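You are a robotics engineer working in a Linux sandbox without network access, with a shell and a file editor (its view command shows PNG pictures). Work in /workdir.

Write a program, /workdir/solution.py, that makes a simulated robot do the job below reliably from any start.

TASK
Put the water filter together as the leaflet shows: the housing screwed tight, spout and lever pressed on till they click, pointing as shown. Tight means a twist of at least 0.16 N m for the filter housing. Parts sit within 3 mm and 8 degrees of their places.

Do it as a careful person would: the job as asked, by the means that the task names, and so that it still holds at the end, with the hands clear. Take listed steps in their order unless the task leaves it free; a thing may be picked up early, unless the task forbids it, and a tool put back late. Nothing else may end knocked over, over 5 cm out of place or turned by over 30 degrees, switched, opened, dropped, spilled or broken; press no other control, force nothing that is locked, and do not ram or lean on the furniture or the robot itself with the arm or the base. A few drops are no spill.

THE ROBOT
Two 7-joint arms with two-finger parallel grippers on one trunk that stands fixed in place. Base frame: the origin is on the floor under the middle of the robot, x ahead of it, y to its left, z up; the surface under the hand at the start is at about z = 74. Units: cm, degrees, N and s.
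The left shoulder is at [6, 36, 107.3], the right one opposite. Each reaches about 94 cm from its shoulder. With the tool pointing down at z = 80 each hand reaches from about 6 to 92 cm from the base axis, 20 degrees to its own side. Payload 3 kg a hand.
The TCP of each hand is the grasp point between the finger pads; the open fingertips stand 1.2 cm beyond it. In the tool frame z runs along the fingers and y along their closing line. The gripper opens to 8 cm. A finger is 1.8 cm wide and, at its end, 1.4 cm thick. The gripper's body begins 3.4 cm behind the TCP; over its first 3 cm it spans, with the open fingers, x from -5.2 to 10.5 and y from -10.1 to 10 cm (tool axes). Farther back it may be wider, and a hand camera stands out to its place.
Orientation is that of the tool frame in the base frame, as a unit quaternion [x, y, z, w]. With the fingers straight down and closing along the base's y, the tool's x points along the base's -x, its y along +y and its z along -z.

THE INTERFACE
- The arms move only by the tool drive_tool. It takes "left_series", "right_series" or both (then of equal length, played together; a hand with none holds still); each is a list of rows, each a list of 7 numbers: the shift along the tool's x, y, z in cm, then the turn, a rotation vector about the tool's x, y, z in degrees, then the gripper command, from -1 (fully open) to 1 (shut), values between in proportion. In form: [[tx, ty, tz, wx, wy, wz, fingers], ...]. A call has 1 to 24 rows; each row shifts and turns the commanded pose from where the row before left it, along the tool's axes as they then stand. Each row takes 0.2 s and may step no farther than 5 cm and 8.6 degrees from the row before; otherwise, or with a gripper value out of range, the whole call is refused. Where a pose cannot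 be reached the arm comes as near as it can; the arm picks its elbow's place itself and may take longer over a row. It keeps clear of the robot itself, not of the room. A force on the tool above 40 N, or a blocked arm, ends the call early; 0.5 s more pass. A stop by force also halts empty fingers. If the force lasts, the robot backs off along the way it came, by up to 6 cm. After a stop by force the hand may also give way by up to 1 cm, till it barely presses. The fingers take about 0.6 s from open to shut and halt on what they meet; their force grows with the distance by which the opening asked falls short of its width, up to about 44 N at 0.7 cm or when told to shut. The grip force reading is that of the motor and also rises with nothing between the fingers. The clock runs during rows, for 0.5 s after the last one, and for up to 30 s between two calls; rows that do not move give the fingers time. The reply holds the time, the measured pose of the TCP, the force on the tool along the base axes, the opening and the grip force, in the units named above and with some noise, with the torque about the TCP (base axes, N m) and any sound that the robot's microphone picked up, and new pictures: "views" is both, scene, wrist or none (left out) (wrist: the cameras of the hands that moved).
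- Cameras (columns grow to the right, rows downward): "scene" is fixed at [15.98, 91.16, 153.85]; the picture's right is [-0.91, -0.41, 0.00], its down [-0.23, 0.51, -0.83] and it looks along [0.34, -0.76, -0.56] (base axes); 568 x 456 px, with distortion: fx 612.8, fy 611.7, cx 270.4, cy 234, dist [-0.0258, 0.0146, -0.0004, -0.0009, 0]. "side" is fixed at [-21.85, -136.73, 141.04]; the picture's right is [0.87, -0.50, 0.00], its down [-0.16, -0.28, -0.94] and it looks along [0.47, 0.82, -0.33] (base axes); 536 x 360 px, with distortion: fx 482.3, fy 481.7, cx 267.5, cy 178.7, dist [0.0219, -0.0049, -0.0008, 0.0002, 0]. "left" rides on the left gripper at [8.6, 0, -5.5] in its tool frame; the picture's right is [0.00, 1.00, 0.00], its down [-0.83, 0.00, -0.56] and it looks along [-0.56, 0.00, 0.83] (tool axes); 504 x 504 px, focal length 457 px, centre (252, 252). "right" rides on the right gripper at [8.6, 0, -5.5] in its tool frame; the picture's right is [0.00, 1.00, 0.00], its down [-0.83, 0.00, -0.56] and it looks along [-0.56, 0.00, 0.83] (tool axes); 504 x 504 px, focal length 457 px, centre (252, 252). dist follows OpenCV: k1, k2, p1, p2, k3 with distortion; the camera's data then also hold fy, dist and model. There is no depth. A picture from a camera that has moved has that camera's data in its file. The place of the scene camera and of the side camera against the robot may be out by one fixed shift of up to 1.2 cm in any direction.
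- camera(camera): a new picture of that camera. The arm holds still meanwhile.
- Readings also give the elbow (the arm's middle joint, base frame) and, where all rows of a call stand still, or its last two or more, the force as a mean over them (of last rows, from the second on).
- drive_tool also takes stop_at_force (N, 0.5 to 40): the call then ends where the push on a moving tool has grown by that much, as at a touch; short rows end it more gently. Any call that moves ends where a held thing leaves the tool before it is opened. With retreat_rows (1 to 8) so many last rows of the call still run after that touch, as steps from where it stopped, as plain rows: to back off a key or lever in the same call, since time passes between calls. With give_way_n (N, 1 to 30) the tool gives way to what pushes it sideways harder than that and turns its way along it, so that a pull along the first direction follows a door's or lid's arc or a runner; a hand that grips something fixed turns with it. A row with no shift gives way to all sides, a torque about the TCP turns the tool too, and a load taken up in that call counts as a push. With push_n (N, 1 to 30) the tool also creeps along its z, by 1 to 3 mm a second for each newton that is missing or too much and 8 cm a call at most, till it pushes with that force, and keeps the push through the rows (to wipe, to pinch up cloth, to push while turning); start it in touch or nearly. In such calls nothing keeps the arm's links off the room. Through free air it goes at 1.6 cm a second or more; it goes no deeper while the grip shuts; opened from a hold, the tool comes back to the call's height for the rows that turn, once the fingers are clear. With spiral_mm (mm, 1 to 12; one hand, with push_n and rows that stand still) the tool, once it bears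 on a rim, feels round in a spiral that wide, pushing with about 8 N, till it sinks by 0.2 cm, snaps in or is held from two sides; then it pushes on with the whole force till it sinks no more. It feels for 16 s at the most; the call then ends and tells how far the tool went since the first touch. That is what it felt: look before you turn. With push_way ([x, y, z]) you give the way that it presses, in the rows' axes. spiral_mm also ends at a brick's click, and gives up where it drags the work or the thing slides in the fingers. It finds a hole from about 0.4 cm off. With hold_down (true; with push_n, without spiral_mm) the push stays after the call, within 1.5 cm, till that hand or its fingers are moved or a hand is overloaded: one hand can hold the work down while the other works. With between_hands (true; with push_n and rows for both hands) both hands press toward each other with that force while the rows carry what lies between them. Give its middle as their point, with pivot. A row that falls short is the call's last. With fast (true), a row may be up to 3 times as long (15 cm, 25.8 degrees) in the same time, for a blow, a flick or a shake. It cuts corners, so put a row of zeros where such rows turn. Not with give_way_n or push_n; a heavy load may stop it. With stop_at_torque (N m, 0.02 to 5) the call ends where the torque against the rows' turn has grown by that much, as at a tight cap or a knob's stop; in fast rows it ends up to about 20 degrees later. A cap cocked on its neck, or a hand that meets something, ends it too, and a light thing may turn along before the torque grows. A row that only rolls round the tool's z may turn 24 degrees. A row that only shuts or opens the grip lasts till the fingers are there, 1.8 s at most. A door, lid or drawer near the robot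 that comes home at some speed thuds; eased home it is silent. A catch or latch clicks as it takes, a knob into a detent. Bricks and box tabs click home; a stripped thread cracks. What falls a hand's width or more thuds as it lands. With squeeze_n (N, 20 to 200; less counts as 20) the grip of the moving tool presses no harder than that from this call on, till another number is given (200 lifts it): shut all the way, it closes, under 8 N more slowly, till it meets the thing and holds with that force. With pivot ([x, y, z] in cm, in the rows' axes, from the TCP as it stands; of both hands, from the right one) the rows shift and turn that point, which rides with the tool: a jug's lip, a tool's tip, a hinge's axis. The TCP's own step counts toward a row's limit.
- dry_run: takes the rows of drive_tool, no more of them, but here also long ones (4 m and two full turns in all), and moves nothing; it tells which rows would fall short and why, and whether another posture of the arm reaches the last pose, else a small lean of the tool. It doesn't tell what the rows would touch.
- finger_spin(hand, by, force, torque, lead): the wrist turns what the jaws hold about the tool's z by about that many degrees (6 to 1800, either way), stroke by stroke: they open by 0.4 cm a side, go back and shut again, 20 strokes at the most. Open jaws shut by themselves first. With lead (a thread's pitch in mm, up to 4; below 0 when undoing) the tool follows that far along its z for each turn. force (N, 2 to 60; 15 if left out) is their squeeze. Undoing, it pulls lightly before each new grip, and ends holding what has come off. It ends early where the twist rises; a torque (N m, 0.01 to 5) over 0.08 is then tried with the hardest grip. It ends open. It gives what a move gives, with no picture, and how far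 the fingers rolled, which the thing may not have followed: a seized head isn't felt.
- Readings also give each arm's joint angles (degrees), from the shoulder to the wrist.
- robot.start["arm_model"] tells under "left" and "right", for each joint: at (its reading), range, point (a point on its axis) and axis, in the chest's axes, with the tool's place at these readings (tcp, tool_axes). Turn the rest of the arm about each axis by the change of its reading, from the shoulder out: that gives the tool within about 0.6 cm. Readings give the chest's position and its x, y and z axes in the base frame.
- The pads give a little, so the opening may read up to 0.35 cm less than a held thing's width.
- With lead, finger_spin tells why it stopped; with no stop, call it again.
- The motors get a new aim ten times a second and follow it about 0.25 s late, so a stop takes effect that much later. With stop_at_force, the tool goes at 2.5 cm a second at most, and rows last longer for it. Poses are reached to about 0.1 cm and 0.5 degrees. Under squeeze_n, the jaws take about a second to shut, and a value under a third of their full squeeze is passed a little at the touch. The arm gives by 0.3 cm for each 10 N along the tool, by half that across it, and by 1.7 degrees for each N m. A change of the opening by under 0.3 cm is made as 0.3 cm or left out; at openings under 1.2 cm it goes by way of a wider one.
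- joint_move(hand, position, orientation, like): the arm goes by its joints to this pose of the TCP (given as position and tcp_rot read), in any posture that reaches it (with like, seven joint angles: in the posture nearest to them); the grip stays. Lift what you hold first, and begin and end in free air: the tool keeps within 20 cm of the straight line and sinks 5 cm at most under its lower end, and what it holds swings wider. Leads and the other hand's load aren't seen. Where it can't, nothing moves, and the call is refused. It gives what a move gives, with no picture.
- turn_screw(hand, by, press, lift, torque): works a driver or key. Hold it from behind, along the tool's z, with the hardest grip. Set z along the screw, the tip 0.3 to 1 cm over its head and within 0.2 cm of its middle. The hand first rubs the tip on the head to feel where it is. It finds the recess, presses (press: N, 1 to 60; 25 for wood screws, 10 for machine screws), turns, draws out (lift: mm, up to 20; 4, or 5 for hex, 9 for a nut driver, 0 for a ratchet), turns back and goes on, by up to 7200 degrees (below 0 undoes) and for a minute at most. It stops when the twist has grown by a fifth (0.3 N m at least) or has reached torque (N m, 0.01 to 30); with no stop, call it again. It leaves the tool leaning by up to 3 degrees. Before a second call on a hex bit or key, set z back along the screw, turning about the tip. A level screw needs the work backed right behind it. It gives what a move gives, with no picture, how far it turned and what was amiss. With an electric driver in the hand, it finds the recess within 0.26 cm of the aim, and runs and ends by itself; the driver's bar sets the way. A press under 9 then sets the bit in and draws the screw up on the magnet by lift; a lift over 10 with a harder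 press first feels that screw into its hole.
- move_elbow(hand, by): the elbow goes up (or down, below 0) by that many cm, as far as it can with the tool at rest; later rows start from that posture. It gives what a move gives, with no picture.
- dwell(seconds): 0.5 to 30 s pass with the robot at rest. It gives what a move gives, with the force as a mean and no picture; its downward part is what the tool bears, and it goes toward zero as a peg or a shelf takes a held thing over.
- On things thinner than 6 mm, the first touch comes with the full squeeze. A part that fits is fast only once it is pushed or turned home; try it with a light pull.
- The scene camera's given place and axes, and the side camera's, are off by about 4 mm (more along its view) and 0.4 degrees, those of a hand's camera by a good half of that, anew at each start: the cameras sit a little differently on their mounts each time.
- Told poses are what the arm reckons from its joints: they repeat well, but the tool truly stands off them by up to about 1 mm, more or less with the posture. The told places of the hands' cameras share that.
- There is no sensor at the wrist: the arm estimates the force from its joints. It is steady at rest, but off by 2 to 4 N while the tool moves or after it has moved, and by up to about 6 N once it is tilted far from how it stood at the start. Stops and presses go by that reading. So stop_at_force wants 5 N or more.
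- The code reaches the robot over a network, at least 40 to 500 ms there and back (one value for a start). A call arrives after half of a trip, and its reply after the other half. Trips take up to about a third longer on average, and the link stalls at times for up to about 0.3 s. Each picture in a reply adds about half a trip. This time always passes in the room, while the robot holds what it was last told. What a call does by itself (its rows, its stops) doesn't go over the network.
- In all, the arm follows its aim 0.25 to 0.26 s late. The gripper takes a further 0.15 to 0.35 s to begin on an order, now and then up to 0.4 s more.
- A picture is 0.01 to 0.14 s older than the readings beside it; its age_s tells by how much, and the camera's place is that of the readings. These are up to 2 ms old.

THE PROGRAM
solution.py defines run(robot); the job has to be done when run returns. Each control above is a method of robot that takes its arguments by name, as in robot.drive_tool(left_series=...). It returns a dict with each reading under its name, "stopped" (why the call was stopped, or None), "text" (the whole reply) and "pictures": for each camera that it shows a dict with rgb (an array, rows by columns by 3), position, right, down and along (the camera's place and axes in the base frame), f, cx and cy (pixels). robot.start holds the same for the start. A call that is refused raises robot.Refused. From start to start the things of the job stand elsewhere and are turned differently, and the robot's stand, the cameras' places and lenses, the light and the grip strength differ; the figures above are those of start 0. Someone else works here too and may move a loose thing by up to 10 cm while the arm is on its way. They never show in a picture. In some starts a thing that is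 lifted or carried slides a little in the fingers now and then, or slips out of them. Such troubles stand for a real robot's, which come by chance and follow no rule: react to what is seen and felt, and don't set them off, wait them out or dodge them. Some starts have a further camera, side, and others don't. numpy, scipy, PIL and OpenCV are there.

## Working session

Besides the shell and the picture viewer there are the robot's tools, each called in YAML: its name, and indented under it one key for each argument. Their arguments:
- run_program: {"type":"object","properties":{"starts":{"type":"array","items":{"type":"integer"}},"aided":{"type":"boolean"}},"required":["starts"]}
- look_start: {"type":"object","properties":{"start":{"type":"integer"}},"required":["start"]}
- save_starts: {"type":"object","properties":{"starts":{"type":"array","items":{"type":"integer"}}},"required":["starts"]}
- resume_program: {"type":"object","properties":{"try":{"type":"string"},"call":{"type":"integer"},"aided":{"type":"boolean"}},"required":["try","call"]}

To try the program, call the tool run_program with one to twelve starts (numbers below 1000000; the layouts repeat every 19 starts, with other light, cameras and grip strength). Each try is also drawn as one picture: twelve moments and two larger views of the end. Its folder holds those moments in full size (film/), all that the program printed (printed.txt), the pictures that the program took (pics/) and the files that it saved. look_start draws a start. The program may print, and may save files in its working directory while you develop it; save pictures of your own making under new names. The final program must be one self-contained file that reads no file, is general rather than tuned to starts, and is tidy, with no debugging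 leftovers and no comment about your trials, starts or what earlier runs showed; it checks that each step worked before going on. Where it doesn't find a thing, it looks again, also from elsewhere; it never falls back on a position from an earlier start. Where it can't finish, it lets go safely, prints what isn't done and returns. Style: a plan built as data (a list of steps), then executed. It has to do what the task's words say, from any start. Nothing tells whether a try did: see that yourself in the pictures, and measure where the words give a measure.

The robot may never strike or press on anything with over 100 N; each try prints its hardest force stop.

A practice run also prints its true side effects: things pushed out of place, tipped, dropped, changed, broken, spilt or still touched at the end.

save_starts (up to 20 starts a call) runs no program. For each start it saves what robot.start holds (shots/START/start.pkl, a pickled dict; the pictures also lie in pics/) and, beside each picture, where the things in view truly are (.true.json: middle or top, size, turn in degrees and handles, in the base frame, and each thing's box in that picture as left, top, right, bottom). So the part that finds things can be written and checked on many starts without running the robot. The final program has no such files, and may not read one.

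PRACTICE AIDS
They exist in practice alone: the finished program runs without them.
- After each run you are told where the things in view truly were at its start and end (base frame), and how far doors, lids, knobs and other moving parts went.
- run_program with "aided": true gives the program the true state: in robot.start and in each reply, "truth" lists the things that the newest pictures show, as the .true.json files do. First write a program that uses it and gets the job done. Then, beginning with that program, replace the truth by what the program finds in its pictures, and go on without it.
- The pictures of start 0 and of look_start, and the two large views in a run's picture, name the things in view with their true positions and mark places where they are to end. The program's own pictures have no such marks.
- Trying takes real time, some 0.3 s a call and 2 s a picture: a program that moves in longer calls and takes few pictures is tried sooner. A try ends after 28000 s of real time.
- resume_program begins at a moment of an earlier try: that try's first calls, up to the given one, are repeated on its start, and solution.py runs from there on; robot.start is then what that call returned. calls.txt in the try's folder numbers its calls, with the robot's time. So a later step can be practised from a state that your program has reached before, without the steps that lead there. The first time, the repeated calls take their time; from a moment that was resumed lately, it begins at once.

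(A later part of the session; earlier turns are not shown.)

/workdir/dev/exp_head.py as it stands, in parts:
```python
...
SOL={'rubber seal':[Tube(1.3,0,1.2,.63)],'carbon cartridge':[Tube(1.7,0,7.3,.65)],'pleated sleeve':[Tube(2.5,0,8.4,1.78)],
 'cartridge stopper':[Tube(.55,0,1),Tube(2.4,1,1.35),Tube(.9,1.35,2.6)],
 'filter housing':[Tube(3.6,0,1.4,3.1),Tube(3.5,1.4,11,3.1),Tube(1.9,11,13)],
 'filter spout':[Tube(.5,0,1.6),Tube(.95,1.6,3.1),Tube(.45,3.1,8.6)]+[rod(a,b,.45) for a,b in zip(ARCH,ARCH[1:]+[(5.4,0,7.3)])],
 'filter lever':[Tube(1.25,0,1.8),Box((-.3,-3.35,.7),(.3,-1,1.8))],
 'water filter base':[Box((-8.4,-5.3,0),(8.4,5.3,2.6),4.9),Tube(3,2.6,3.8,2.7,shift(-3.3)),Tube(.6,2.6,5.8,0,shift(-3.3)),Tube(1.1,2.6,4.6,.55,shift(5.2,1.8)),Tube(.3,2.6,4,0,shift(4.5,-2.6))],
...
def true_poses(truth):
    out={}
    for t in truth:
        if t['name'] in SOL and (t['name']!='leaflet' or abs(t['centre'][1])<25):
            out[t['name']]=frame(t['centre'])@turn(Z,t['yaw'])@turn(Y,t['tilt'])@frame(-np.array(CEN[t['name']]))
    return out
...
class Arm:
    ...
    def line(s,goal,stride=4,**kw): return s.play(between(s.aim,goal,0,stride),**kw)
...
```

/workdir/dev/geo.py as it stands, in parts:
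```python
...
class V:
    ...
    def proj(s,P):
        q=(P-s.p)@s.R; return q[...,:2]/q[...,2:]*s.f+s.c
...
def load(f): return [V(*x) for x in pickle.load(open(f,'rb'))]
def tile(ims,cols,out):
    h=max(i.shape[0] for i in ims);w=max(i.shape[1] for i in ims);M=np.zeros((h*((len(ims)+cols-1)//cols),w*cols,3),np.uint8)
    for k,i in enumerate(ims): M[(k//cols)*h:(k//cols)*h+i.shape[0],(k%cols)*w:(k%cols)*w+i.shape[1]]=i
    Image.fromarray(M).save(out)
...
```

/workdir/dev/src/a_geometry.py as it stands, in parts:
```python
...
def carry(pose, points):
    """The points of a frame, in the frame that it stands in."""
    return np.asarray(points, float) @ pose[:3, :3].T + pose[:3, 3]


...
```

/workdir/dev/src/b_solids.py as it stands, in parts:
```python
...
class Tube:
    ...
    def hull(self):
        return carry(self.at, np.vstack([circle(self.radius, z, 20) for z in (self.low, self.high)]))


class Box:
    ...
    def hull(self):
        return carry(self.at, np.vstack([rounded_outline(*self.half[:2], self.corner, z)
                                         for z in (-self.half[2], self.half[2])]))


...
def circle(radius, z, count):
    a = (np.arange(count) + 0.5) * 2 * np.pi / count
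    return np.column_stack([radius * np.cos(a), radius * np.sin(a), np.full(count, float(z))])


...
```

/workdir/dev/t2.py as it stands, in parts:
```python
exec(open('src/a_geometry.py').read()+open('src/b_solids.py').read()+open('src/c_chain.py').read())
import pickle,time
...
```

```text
truly, at the start (base frame, cm): water filter base middle [60.8, 3.9, 76.9], turned 140.0 degrees; rubber seal middle [58.6, 20.8, 74.6], turned 152.0 degrees; carbon cartridge middle [69.8, 27.0, 77.6], turned 47.0 degrees; pleated sleeve middle [45.0, 11.8, 78.2], turned 9.0 degrees; cartridge stopper middle [68.9, -16.7, 75.3], turned -48.0 degrees; filter housing middle [59.7, -25.9, 77.6], turned -1.0 degrees; filter spout middle [38.6, -13.1, 81.1], turned -88.0 degrees; filter lever middle [44.6, 4.5, 74.9], turned 120.0 degrees; sesame brittle packet middle [53.5, 41.8, 75.3], turned -2.0 degrees; leaflet middle [84.8, -5.7, 87.3], turned -93.0 degrees; upper tier middle [62.5, -40.0, 75.6], turned -180.0 degrees; teal mailer right inner wall middle [48.5, 51.9, 74.1], turned to 0.0 degrees (shut 90.0, open 0.0); divider middle [46.5, -42.9, 77.0], turned -180.0 degrees; spout stand middle [38.4, -8.4, 75.3], turned -88.0 degrees; teal mailer right wall top middle [48.5, 54.8, 74.1], turned to 0.0 degrees (shut 90.0, open 0.0); teal mailer right back ear middle [56.4, 58.4, 74.1], turned to 0.0 degrees (shut 90.0, open 0.0)
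truly, at the end (base frame, cm): water filter base middle [60.8, 3.9, 76.9], turned 140.0 degrees; rubber seal middle [58.6, 20.8, 74.6], turned 152.0 degrees; carbon cartridge middle [69.8, 27.0, 77.6], turned 47.0 degrees; pleated sleeve middle [45.0, 11.8, 78.2], turned 9.0 degrees; cartridge stopper middle [68.9, -16.7, 75.3], turned -48.0 degrees; filter housing middle [59.7, -25.9, 77.6], turned -1.0 degrees; filter spout middle [38.6, -13.1, 81.1], turned -88.0 degrees; filter lever middle [44.6, 4.5, 74.9], turned 120.0 degrees; teal mailer right front ear middle [40.6, 58.4, 74.1], turned to -0.0 degrees (shut 90.0, open 0.0); teal mailer right inner wall middle [48.5, 51.9, 74.1], turned to 0.0 degrees (shut 90.0, open 0.0); teal mailer right wall top middle [48.5, 54.8, 74.1], turned to 0.0 degrees (shut 90.0, open 0.0); teal mailer right outer wall middle [48.5, 57.8, 74.1], turned to -0.0 degrees (shut 90.0, open 0.0); sesame brittle packet middle [53.5, 41.8, 75.3], turned -2.0 degrees; teal mailer front wall middle [40.5, 69.0, 74.1], turned to 0.0 degrees (shut 90.0, open 0.0); teal mailer right back ear middle [56.4, 58.4, 74.1], turned to 0.0 degrees (shut 90.0, open 0.0); teal mailer middle [48.5, 69.0, 74.1], turned -90.0 degrees
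truly, parts that move: teal mailer right inner wall turns from 90 (shut) to 0 (open) degrees: 0 at the start, 0 to 0 on the way, 0 at the end; teal mailer right wall top turns from 90 (shut) to 0 (open) degrees: 0 at the start, 0 to 0 on the way, 0 at the end; teal mailer right back ear turns from 90 (shut) to 0 (open) degrees: 0 at the start, 0 to 0 on the way, 0 at the end; teal mailer right front ear turns from 90 (shut) to 0 (open) degrees: -0 at the start, -0 to -0 on the way, -0 at the end; teal mailer right outer wall turns from 90 (shut) to 0 (open) degrees: -0 at the start, -0 to -0 on the way, -0 at the end; teal mailer front wall turns from 90 (shut) to 0 (open) degrees: 0 at the start, 0 to 0 on the way, 0 at the end
jm t=1.9 l p[ 40.97  33.07 116.63] e[ 0.    0.07 -0.01] w8.0 g0.1 F[ 1.5 -1.2  1.2] T[ 0.12  0.06 -0.06] 
[70.57] [ -4.39 -28.43   7.05 130.56   3.69  91.9    1.05] [ -4.4 -28.5   6.9 130.7   3.7  91.8   1.1]
jm t=3.8 r p[ 40.93 -32.98 116.66] e[-0.04  0.02  0.02] w8.0 g0.1 F[ 0.4 -1.   2.9] T[ 0.12 -0.06 -0.13] 
[70.54] [ -4.43 -28.46   7.05 130.6    3.7   91.9    1.04] [ -4.4 -28.5   7.1 130.5   3.7  92.    1.1]
jm t=5.8 l p[ 40.95   5.95 116.68] e[-0.02 -0.05  0.04] w8.0 g0.0 F[-0.4  0.5 -0.1] T[0.08 0.01 0.01] 
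[83.] [ 28.78 -10.92   7.46 115.     9.7   87.46  34.52] [ 28.4 -11.    7.9 115.    9.7  87.4  34.5]
jm t=7.4 l p[ 58.16  16.05 115.93] e[ 0.    0.05 -0.02] w8.0 g0.1 F[-1.5  0.5  1.9] T[-0.03 -0.27  0.02] 
[54.48] [11.41 12.92  8.15 86.48  4.92 99.78 19.66] [11.7 12.6  7.7 86.9  5.1 99.4 19.5]
jm t=10.1 l p[ 37.98  52.06 107.99] e[-0.02  0.06 -0.01] w8.0 g0.1 F[-1.  -1.6  0.9] T[ 0.19 -0.01 -0.01] 
[47.12] [-33.9  -34.9    6.72 150.44   4.26  64.34 -30.25] [-35.1 -34.9   7.7 150.3   4.9  64.5 -31. ]
jm t=12.6 r p[ 40.97  -6.12 116.67] e[ 0.   -0.12  0.03] w8.0 g0.2 F[0.5 0.2 1.1] T[-0.05  0.1  -0.09] 
[83.04] [ 28.74 -10.96   7.46 115.04   9.71  87.46  34.53] [ 27.6 -11.1   8.4 115.1   9.7  87.5  34.3]
jm t=15.0 r p[ 58.17 -15.91 115.97] e[0.01 0.09 0.02] w8.0 g0.0 F[ 0.  -1.4  1.7] T[-0.02 -0.15 -0.09] 
[54.55] [11.36 12.87  8.15 86.55  4.93 99.75 19.66] [ 11.9  13.    7.6  86.3   5.  100.   19.7]

start 49: the program ran to its end; ended at 19 s after 13 calls; force stops 0; side effects: none; picture: runs/017_start49/film.png
truly, at the start (base frame, cm): water filter base middle [51.3, -9.8, 76.9], turned 6.0 degrees; rubber seal middle [29.2, 10.9, 74.6], turned -84.0 degrees; carbon cartridge middle [55.7, 22.8, 77.6], turned 20.0 degrees; pleated sleeve middle [36.6, 22.2, 78.2], turned 56.0 degrees; cartridge stopper middle [39.2, 8.5, 75.3], turned 97.0 degrees; filter housing middle [51.1, 10.2, 77.6], turned -89.0 degrees; filter spout middle [50.5, -33.9, 81.1], turned -54.0 degrees; filter lever middle [31.6, -21.2, 74.9], turned -155.0 degrees; leaflet middle [76.2, 2.5, 87.3], turned -87.0 degrees; spout stand middle [47.7, -30.1, 75.3], turned -54.0 degrees; upper tier middle [52.5, -45.0, 75.6], turned -180.0 degrees; divider middle [36.5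, -47.9, 77.0], turned -180.0 degrees; divider middle [36.5, -52.1, 77.0], turned -180.0 degrees; inner lid middle [52.5, -54.5, 74.9], turned -180.0 degrees; divider rack middle [36.5, -50.0, 75.1], turned -90.0 degrees; sesame brittle packet middle [43.5, 36.8, 75.3], turned -2.0 degrees
truly, at the end (base frame, cm): water filter base middle [51.3, -9.8, 76.9], turned 6.0 degrees; rubber seal middle [29.2, 10.9, 74.6], turned -84.0 degrees; carbon cartridge middle [55.7, 22.8, 77.6], turned 20.0 degrees; pleated sleeve middle [36.6, 22.2, 78.2], turned 56.0 degrees; cartridge stopper middle [39.2, 8.5, 75.3], turned 97.0 degrees; filter housing middle [51.1, 10.2, 77.6], turned -89.0 degrees; filter spout middle [50.5, -33.9, 81.1], turned -54.0 degrees; filter lever middle [31.6, -21.2, 74.9], turned -155.0 degrees; teal mailer right outer wall middle [38.5, 52.8, 74.1], turned to -0.0 degrees (shut 90.0, open 0.0); teal mailer right wall top middle [38.5, 49.8, 74.1], turned to 0.0 degrees (shut 90.0, open 0.0); teal mailer right inner wall middle [38.5, 46.8, 74.1], turned to 0.0 degrees (shut 90.0, open 0.0); teal mailer right front ear middle [30.6, 53.4, 74.1], turned to -0.0 degrees (shut 90.0, open 0.0); teal mailer right back ear middle [46.4, 53.4, 74.1], turned to 0.0 degrees (shut 90.0, open 0.0); teal mailer middle [38.5, 64.0, 74.1], turned -90.0 degrees; sesame brittle packet middle [43.5, 36.8, 75.3], turned -2.0 degrees; teal mailer front wall middle [30.5, 64.0, 74.1], turned to 0.0 degrees (shut 90.0, open 0.0)
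truly, parts that move: teal mailer right inner wall turns from 90 (shut) to 0 (open) degrees: 0 at the start, 0 to 0 on the way, 0 at the end; teal mailer right outer wall turns from 90 (shut) to 0 (open) degrees: -0 at the start, -0 to -0 on the way, -0 at the end; teal mailer right wall top turns from 90 (shut) to 0 (open) degrees: 0 at the start, 0 to 0 on the way, 0 at the end; teal mailer right front ear turns from 90 (shut) to 0 (open) degrees: -0 at the start, -0 to -0 on the way, -0 at the end; teal mailer right back ear turns from 90 (shut) to 0 (open) degrees: 0 at the start, 0 to 0 on the way, 0 at the end; teal mailer front wall turns from 90 (shut) to 0 (open) degrees: 0 at the start, 0 to 0 on the way, 0 at the end
jm t=1.9 l p[ 40.95  33.03 116.61] e[-0.02  0.03 -0.03] w8.0 g0.1 F[-0.2 -1.   0.6] T[ 0.22 -0.02 -0.12] 
[70.64] [ -4.4  -28.36   7.06 130.51   3.69  91.88   1.04] [ -3.8 -28.5   6.5 130.7   3.6  91.7   1. ]
jm t=4.0 r p[ 40.95 -33.   116.63] e[-0.02  0.   -0.01] w8.0 g0.0 F[0.4 0.  0. ] T[ 0.03 -0.02  0.08] 
[70.58] [ -4.41 -28.42   7.05 130.56   3.69  91.9    1.06] [ -4.3 -28.5   7.  130.6   3.5  91.8   1.2]
jm t=7.1 l p[ 40.95   6.02 116.68] e[-0.02  0.02  0.04] w8.0 g0.0 F[-1.5 -0.2 -1.8] T[ 0.05 -0.02 -0.09] 
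[82.96] [ 28.75 -10.88   7.46 114.96   9.69  87.47  34.5 ] [ 27.7 -11.1   8.5 115.1   9.8  87.4  34.3]
jm t=10.0 l p[ 58.12  15.98 115.94] e[-0.04 -0.02 -0.01] w8.0 g0.1 F[-2.1  0.3 -0.2] T[ 0.02 -0.15 -0.07] 
[54.4] [11.4  12.97  8.15 86.4   4.91 99.8  19.65] [ 11.6  13.    7.9  86.4   5.1 100.   19.5]
jm t=13.3 l p[ 38.01  51.97 108.  ] e[ 0.01 -0.03  0.  ] w8.0 g0.1 F[-0.7  0.2 -0.7] T[ 0.03 -0.12 -0.16] 
[47.24] [-33.89 -34.81   6.72 150.38   4.25  64.31 -30.23] [-34.2 -34.9   7.  150.4   4.6  64.3 -30.7]
jm t=15.4 r p[ 40.9   -5.97 116.64] e[-0.07  0.03  0.  ] w8.0 g0.0 F[-1.3 -0.2 -1. ] T[0.05 0.02 0.  ] 
[82.99] [ 28.74 -10.91   7.46 114.99   9.69  87.46  34.53] [ 27.1 -11.1   9.1 115.1   9.9  87.5  34.4]
jm t=18.4 r p[ 58.17 -15.92 116.01] e[0.01 0.08 0.06] w8.0 g0.1 F[-1.4  0.7  0.4] T[-0.11 -0.04  0.11] 
[54.48] [11.37 12.92  8.15 86.48  4.92 99.78 19.67] [ 12.2  13.    7.2  86.3   5.3 100.   19.8]
```

```bash
cd /workdir; ls runs; cat runs/*_start38/printed.txt | cut -c1-200; for d in runs/*_start{38,39,40,41,42,43}; do stat -c '%y %n' $d/printed.txt; done
```

```text
002_start0
003_start0
005_start1
006_start0
007_start0
008_start1
009_start1
010_start1
011_start1
012_start1
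013_start1
014_start1
015_start1
016_start1
017_start38
017_start39
017_start40
017_start41
017_start42
017_start43
017_start44
017_start45
017_start46
017_start47
017_start48
017_start49
jm t=2.0 l p[ 41.    32.97 116.64] e[ 0.03 -0.03  0.  ] w7.99 g0.0 F[ 2.  -2.1 -0.3] T[0.39 0.53 0.03] 
[70.62] [ -4.37 -28.38   7.05 130.52   3.69  91.91   1.06] [ -4.4 -28.6   7.2 130.7   3.6  91.6   1. ]
jm t=4.1 r p[ 40.93 -33.   116.64] e[-0.04  0.    0.  ] w7.99 g0.0 F[-0.3 -0.3  1.6] T[0.16 0.09 0.07] 
[70.55] [ -4.45 -28.45   7.05 130.57   3.69  91.92   1.04] [ -4.  -28.6   6.7 130.7   3.6  91.8   1.1]
jm t=7.0 l p[ 41.02   6.07 116.66] e[0.05 0.07 0.02] w7.99 g0.0 F[ 0.3 -0.5 -0.8] T[-0.12  0.33 -0.02] 
[82.95] [ 28.78 -10.89   7.46 114.95   9.69  87.48  34.52] [ 27.4 -10.9   8.7 114.9   9.8  87.6  34.5]
jm t=9.8 l p[ 58.13  15.98 115.96] e[-0.03 -0.02  0.01] w7.99 g0.1 F[ 0.2 -1.1 -1.4] T[0.2  0.28 0.06] 
[54.41] [11.42 12.95  8.15 86.41  4.92 99.81 19.66] [12.1 12.9  7.4 86.5  4.9 99.8 19.4]
jm t=12.8 l p[ 37.95  52.07 108.02] e[-0.05  0.07  0.02] w7.99 g0.1 F[ 1.5 -2.6 -0.9] T[0.33 0.35 0.03] 
[47.2] [-33.87 -34.87   6.72 150.4    4.25  64.35 -30.23] [-34.5 -34.8   7.1 150.3   4.6  64.7 -30.8]
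jm t=15.4 r p[ 40.96  -6.02 116.69] e[-0.01 -0.02  0.05] w7.99 g0.1 F[ 0.7 -2.2  1.3] T[0.18 0.16 0.15] 
[83.02] [ 28.73 -10.94   7.46 115.02   9.7   87.48  34.53] [ 28.2 -11.    8.  115.    9.7  87.4  34.5]
jm t=18.2 r p[ 58.11 -16.   116.02] e[-0.05  0.    0.07] w7.99 g0.0 F[0.8 0.1 1.2] T[0.09 0.12 0.12] 
[54.51] [11.35 12.89  8.15 86.51  4.92 99.78 19.66] [11.2 12.8  8.3 86.6  5.  99.7 19.6]
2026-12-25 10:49:24.789191093 +0000 runs/017_start38/printed.txt
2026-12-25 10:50:30.006432093 +0000 runs/017_start39/printed.txt
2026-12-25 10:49:23.620620046 +0000 runs/017_start40/printed.txt
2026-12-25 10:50:26.432393510 +0000 runs/017_start41/printed.txt
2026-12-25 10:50:26.928163660 +0000 runs/017_start42/printed.txt
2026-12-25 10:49:24.028166485 +0000 runs/017_start43/printed.txt
```

```bash
cd /workdir; python3 - <<'E'
import sys,glob;sys.path.insert(0,'dev')
from geo import *
ims=[]
for s in (38,41,42,46):
    vs=load(f'runs/017_start{s}/log.pkl');ims+=[cv2.resize(vs[k].rgb[::-1,::-1],(330,330),interpolation=cv2.INTER_AREA) for k in (0,2,3,5,4,1)]
tile(ims,6,'dev/m1.png')
E
```

```text
(no output)
```

View /workdir/dev/m1.png

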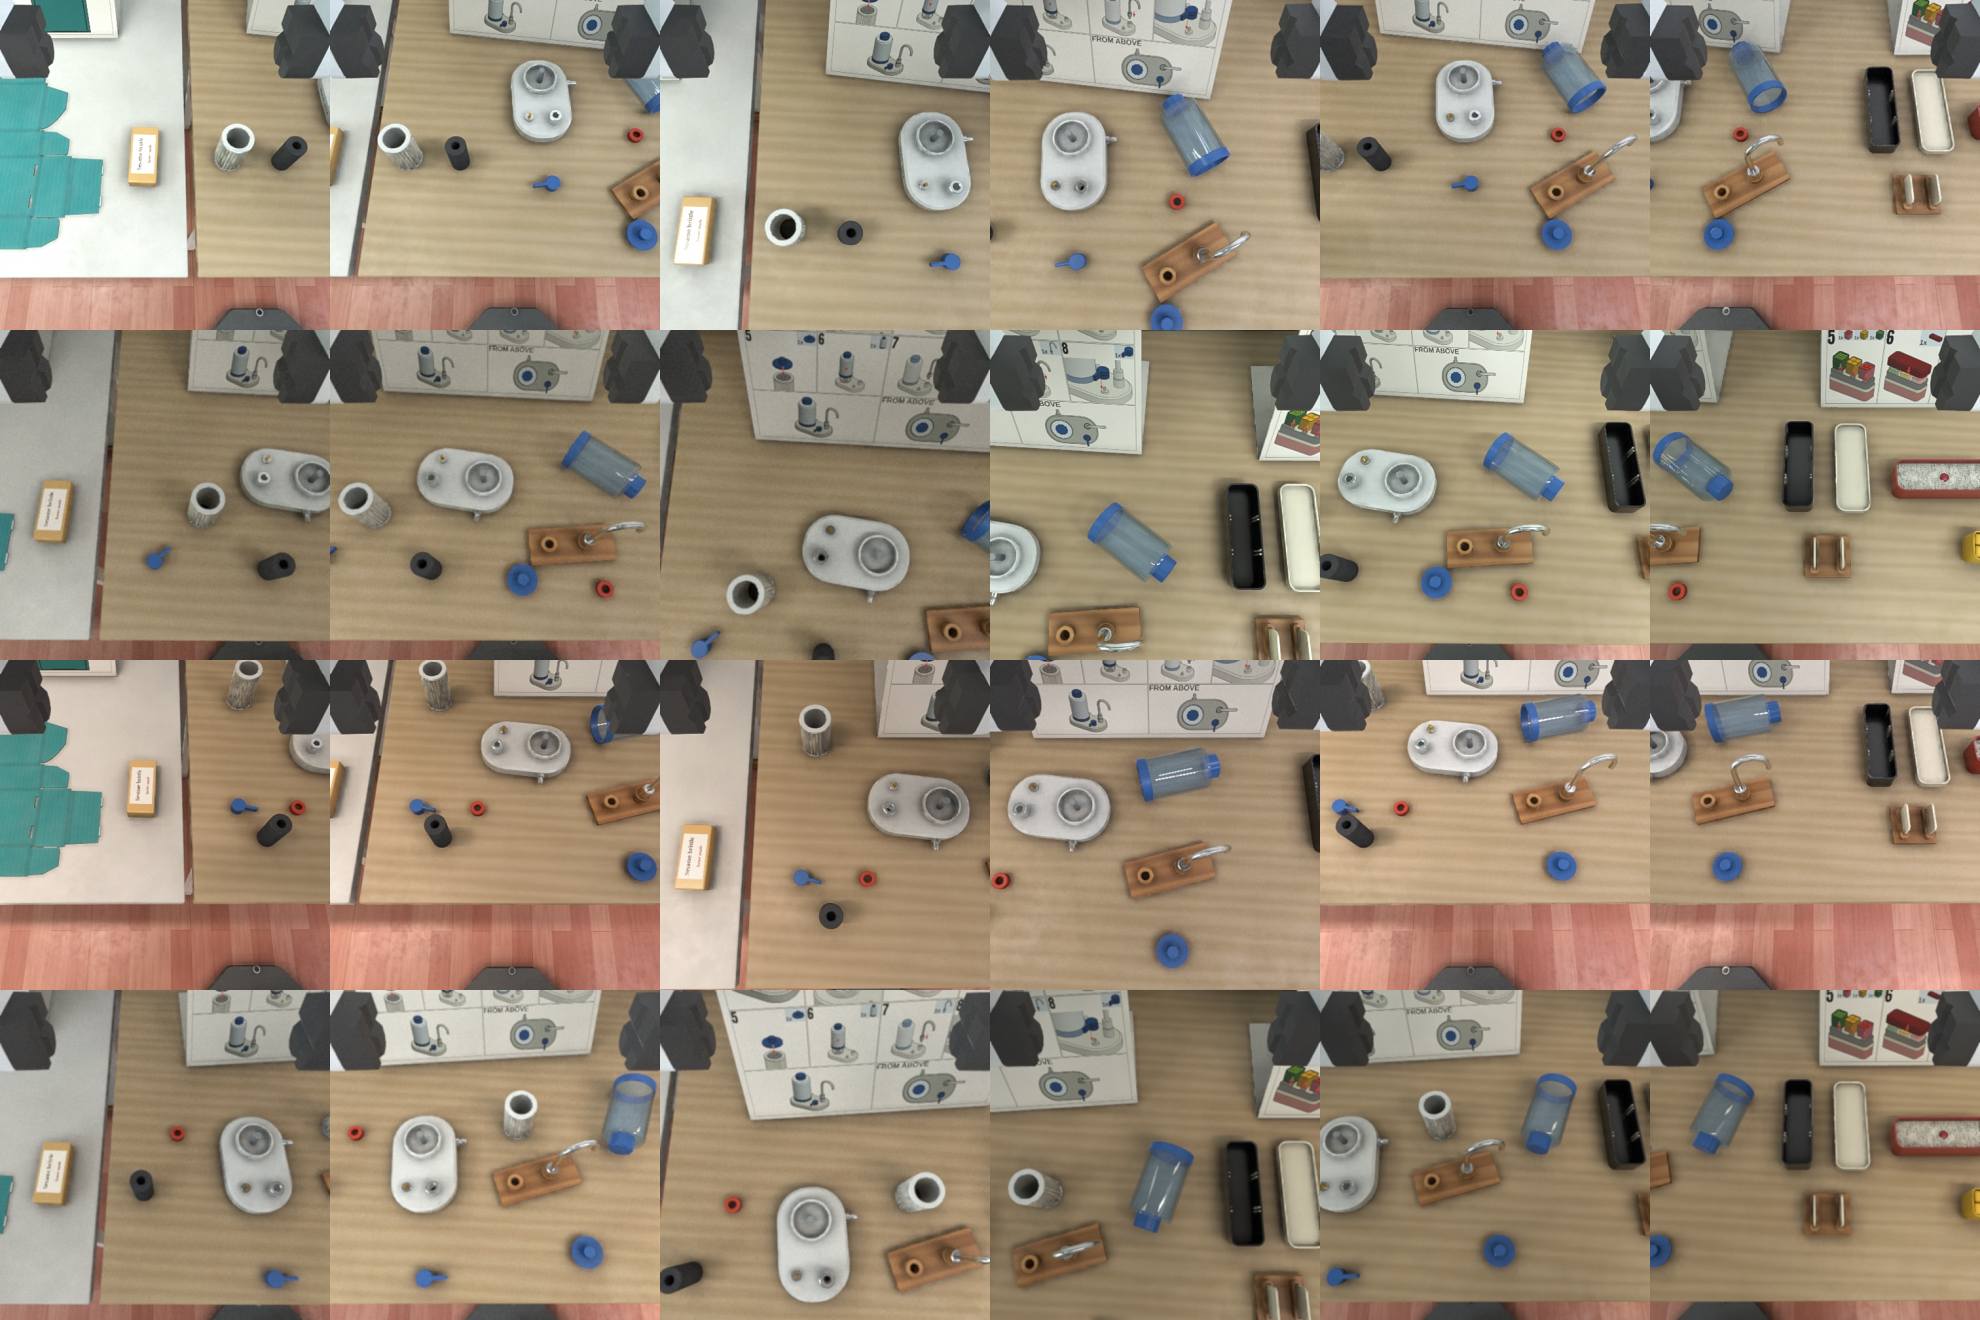

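```bash
cd /workdir; cat > dev/col.py <<'E'
import sys,glob,pickle
exec(''.join(open('dev/'+f).read() for f in('src/a_geometry.py','src/b_solids.py','src/c_chain.py','exp_head.py')))
sys.path.insert(0,'dev')
from geo import load,tile
import matplotlib;matplotlib.use('Agg');import matplotlib.pyplot as plt
D={}
for d in sorted(glob.glob('runs/017_*')):
    vs=load(d+'/log.pkl');T={}
    for v in vs: T.update(true_poses(v.st['truth']))
    out=[]
    for v in vs:
        L=np.log(cv2.GaussianBlur(v.rgb.astype(np.float32),(0,0),1.0)+4)
        u=L[...,0]-L[...,1];w=L[...,2]-L[...,1]
        m=(w<-.15)&(u>0)&(u<.3)&(w>-.7)&(u<-w*.9)
        t=np.median(L[m],0);out.append([t[0]-t[1],t[2]-t[1],np.exp(t[1])])
        L=L-t
        lab=np.zeros((504,504),np.uint8)
        for k,(n,p) in enumerate(T.items()):
            M=np.zeros((504,504),np.uint8)
            for s in SOL[n]:
                q=v.proj(carry(p,s.hull()));
                if n!='leaflet': cv2.fillConvexPoly(M,cv2.convexHull(np.round(q).astype(np.int32)),1)
            M=cv2.erode(M,np.ones((5,5) if 'spout' in n else (7,7)));M[380:]=0
            if M.sum()>10: x=L[M>0];D.setdefault(n,[]).append(x[np.random.choice(len(x),40)])
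        x=L[m];D.setdefault('table',[]).append(x[np.random.choice(len(x),40)])
    print(d[-2:],np.array(out).T.round(2).tolist())
f,a=plt.subplots(1,2,figsize=(16,8))
for n,x in D.items():
    x=np.vstack(x);a[0].plot(x[:,0]-x[:,1],x[:,2]-x[:,1],'.',ms=2,label=n);a[1].plot(x[:,2]-x[:,0],x[:,1],'.',ms=2)
a[0].legend(markerscale=8);a[0].grid();a[1].grid();a[0].set_xlabel('r-g');a[0].set_ylabel('b-g');a[1].set_xlabel('b-r');a[1].set_ylabel('g');plt.tight_layout();plt.savefig('dev/m1.png',dpi=100)
E
python3 dev/col.py 2>&1 | tail -15
```

```text
Traceback (most recent call last):
  File "/workdir/dev/col.py", line 5, in <module>
    import matplotlib;matplotlib.use('Agg');import matplotlib.pyplot as plt
    ^^^^^^^^^^^^^^^^^
ModuleNotFoundError: No module named 'matplotlib'
```

```bash
cd /workdir; python3 - <<'E'
s=open('dev/col.py').read()
s=s.replace("import matplotlib;matplotlib.use('Agg');import matplotlib.pyplot as plt\n","")
s=s[:s.index("f,a=plt")]+'''
im=np.full((800,1600,3),255,np.uint8);C=[(0,0,0),(255,0,0),(0,160,0),(0,0,255),(255,0,255),(0,200,200),(255,150,0),(120,60,0),(140,0,255),(200,200,0)]
for g in np.arange(-1.5,2.01,.25):
    for o in(0,800): cv2.line(im,(o+int(300+g*250),0),(o+int(300+g*250),799),(220,220,220));cv2.putText(im,str(g),(o+int(300+g*250),790),0,.35,(0,0,0))
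    cv2.line(im,(0,int(500-g*250)),(1599,int(500-g*250)),(220,220,220));cv2.putText(im,str(g),(2,int(500-g*250)),0,.35,(0,0,0));cv2.putText(im,str(g-1),(802,int(500-g*250)),0,.35,(0,0,0))
for k,(n,x) in enumerate(D.items()):
    x=np.vstack(x);cv2.putText(im,n,(560,20+20*k),0,.5,C[k])
    for p in x: cv2.circle(im,(int(300+(p[0]-p[1])*250),int(500-(p[2]-p[1])*250)),1,C[k],-1);cv2.circle(im,(int(1100+(p[2]-p[0])*250),int(250-p[1]*250)),1,C[k],-1)
tile([im],1,'dev/m1.png')
'''
open('dev/col.py','w').write(s)
E
python3 dev/col.py 2>&1 | tail -15
```

```text
38 [[0.09000000357627869, 0.10000000149011612, 0.09000000357627869, 0.09000000357627869, 0.10999999940395355, 0.10999999940395355], [-0.23000000417232513, -0.20000000298023224, -0.2199999988079071, -0.2199999988079071, -0.20999999344348907, -0.20000000298023224], [167.57000732421875, 159.33999633789062, 166.5500030517578, 160.75999450683594, 154.72999572753906, 161.89999389648438]]
39 [[0.09000000357627869, 0.14000000059604645, 0.09000000357627869, 0.09000000357627869, 0.14000000059604645, 0.14000000059604645], [-0.25, -0.25, -0.23000000417232513, -0.23999999463558197, -0.25999999046325684, -0.25], [97.56999969482422, 133.8300018310547, 124.61000061035156, 112.29000091552734, 121.16000366210938, 130.35000610351562]]
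40 [[0.07999999821186066, 0.07000000029802322, 0.07999999821186066, 0.07999999821186066, 0.07000000029802322, 0.07000000029802322], [-0.20999999344348907, -0.18000000715255737, -0.20000000298023224, -0.20000000298023224, -0.18000000715255737, -0.18000000715255737], [152.0800018310547, 149.8800048828125, 156.0399932861328, 156.11000061035156, 169.9600067138672, 162.94000244140625]]
41 [[0.11999999731779099, 0.09000000357627869, 0.12999999523162842, 0.12999999523162842, 0.07999999821186066, 0.09000000357627869], [-0.25, -0.23999999463558197, -0.25, -0.25, -0.23999999463558197, -0.23999999463558197], [127.18000030517578, 150.6999969482422, 136.61000061035156, 127.33000183105469, 161.74000549316406, 149.4499969482422]]
42 [[0.18000000715255737, 0.14000000059604645, 0.18000000715255737, 0.18000000715255737, 0.15000000596046448, 0.14000000059604645], [-0.2800000011920929, -0.2199999988079071, -0.25999999046325684, -0.25999999046325684, -0.2199999988079071, -0.2199999988079071], [132.77000427246094, 157.6199951171875, 146.9600067138672, 140.5800018310547, 168.8800048828125, 148.2899932861328]]
43 [[0.17000000178813934, 0.1599999964237213, 0.17000000178813934, 0.17000000178813934, 0.1599999964237213, 0.1599999964237213], [-0.23999999463558197, -0.2800000011920929, -0.23999999463558197, -0.23999999463558197, -0.28999999165534973, -0.2800000011920929], [141.9199981689453, 174.41000366210938, 141.0500030517578, 149.2899932861328, 150.94000244140625, 157.3800048828125]]
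44 [[0.17000000178813934, 0.14000000059604645, 0.17000000178813934, 0.1599999964237213, 0.14000000059604645, 0.14000000059604645], [-0.3199999928474426, -0.27000001072883606, -0.3199999928474426, -0.3100000023841858, -0.27000001072883606, -0.27000001072883606], [121.70999908447266, 130.24000549316406, 131.22999572753906, 130.8000030517578, 129.47000122070312, 128.49000549316406]]
45 [[0.11999999731779099, 0.12999999523162842, 0.11999999731779099, 0.11999999731779099, 0.11999999731779099, 0.12999999523162842], [-0.3100000023841858, -0.28999999165534973, -0.3100000023841858, -0.30000001192092896, -0.28999999165534973, -0.28999999165534973], [133.4199981689453, 180.92999267578125, 133.6699981689453, 150.9199981689453, 149.1999969482422, 164.50999450683594]]
46 [[0.14000000059604645, 0.15000000596046448, 0.15000000596046448, 0.15000000596046448, 0.14000000059604645, 0.14000000059604645], [-0.23999999463558197, -0.27000001072883606, -0.25, -0.25, -0.25999999046325684, -0.25999999046325684], [132.58999633789062, 129.07000732421875, 162.3800048828125, 144.67999267578125, 126.19000244140625, 118.41000366210938]]
47 [[0.17000000178813934, 0.15000000596046448, 0.17000000178813934, 0.1599999964237213, 0.15000000596046448, 0.15000000596046448], [-0.3100000023841858, -0.30000001192092896, -0.3100000023841858, -0.30000001192092896, -0.30000001192092896, -0.30000001192092896], [127.51000213623047, 137.0399932861328, 127.80999755859375, 137.86000061035156, 143.25999450683594, 147.47000122070312]]
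48 [[0.10000000149011612, 0.09000000357627869, 0.10000000149011612, 0.10000000149011612, 0.09000000357627869, 0.10000000149011612], [-0.1899999976158142, -0.1599999964237213, -0.1899999976158142, -0.18000000715255737, -0.17000000178813934, -0.1599999964237213], [134.19000244140625, 143.1999969482422, 142.3300018310547, 143.52999877929688, 133.61000061035156, 147.5399932861328]]
49 [[0.15000000596046448, 0.1599999964237213, 0.14000000059604645, 0.15000000596046448, 0.1599999964237213, 0.1599999964237213], [-0.2800000011920929, -0.27000001072883606, -0.25999999046325684, -0.27000001072883606, -0.27000001072883606, -0.27000001072883606], [150.82000732421875, 151.27999877929688, 158.3699951171875, 153.63999938964844, 136.11000061035156, 135.97000122070312]]
```

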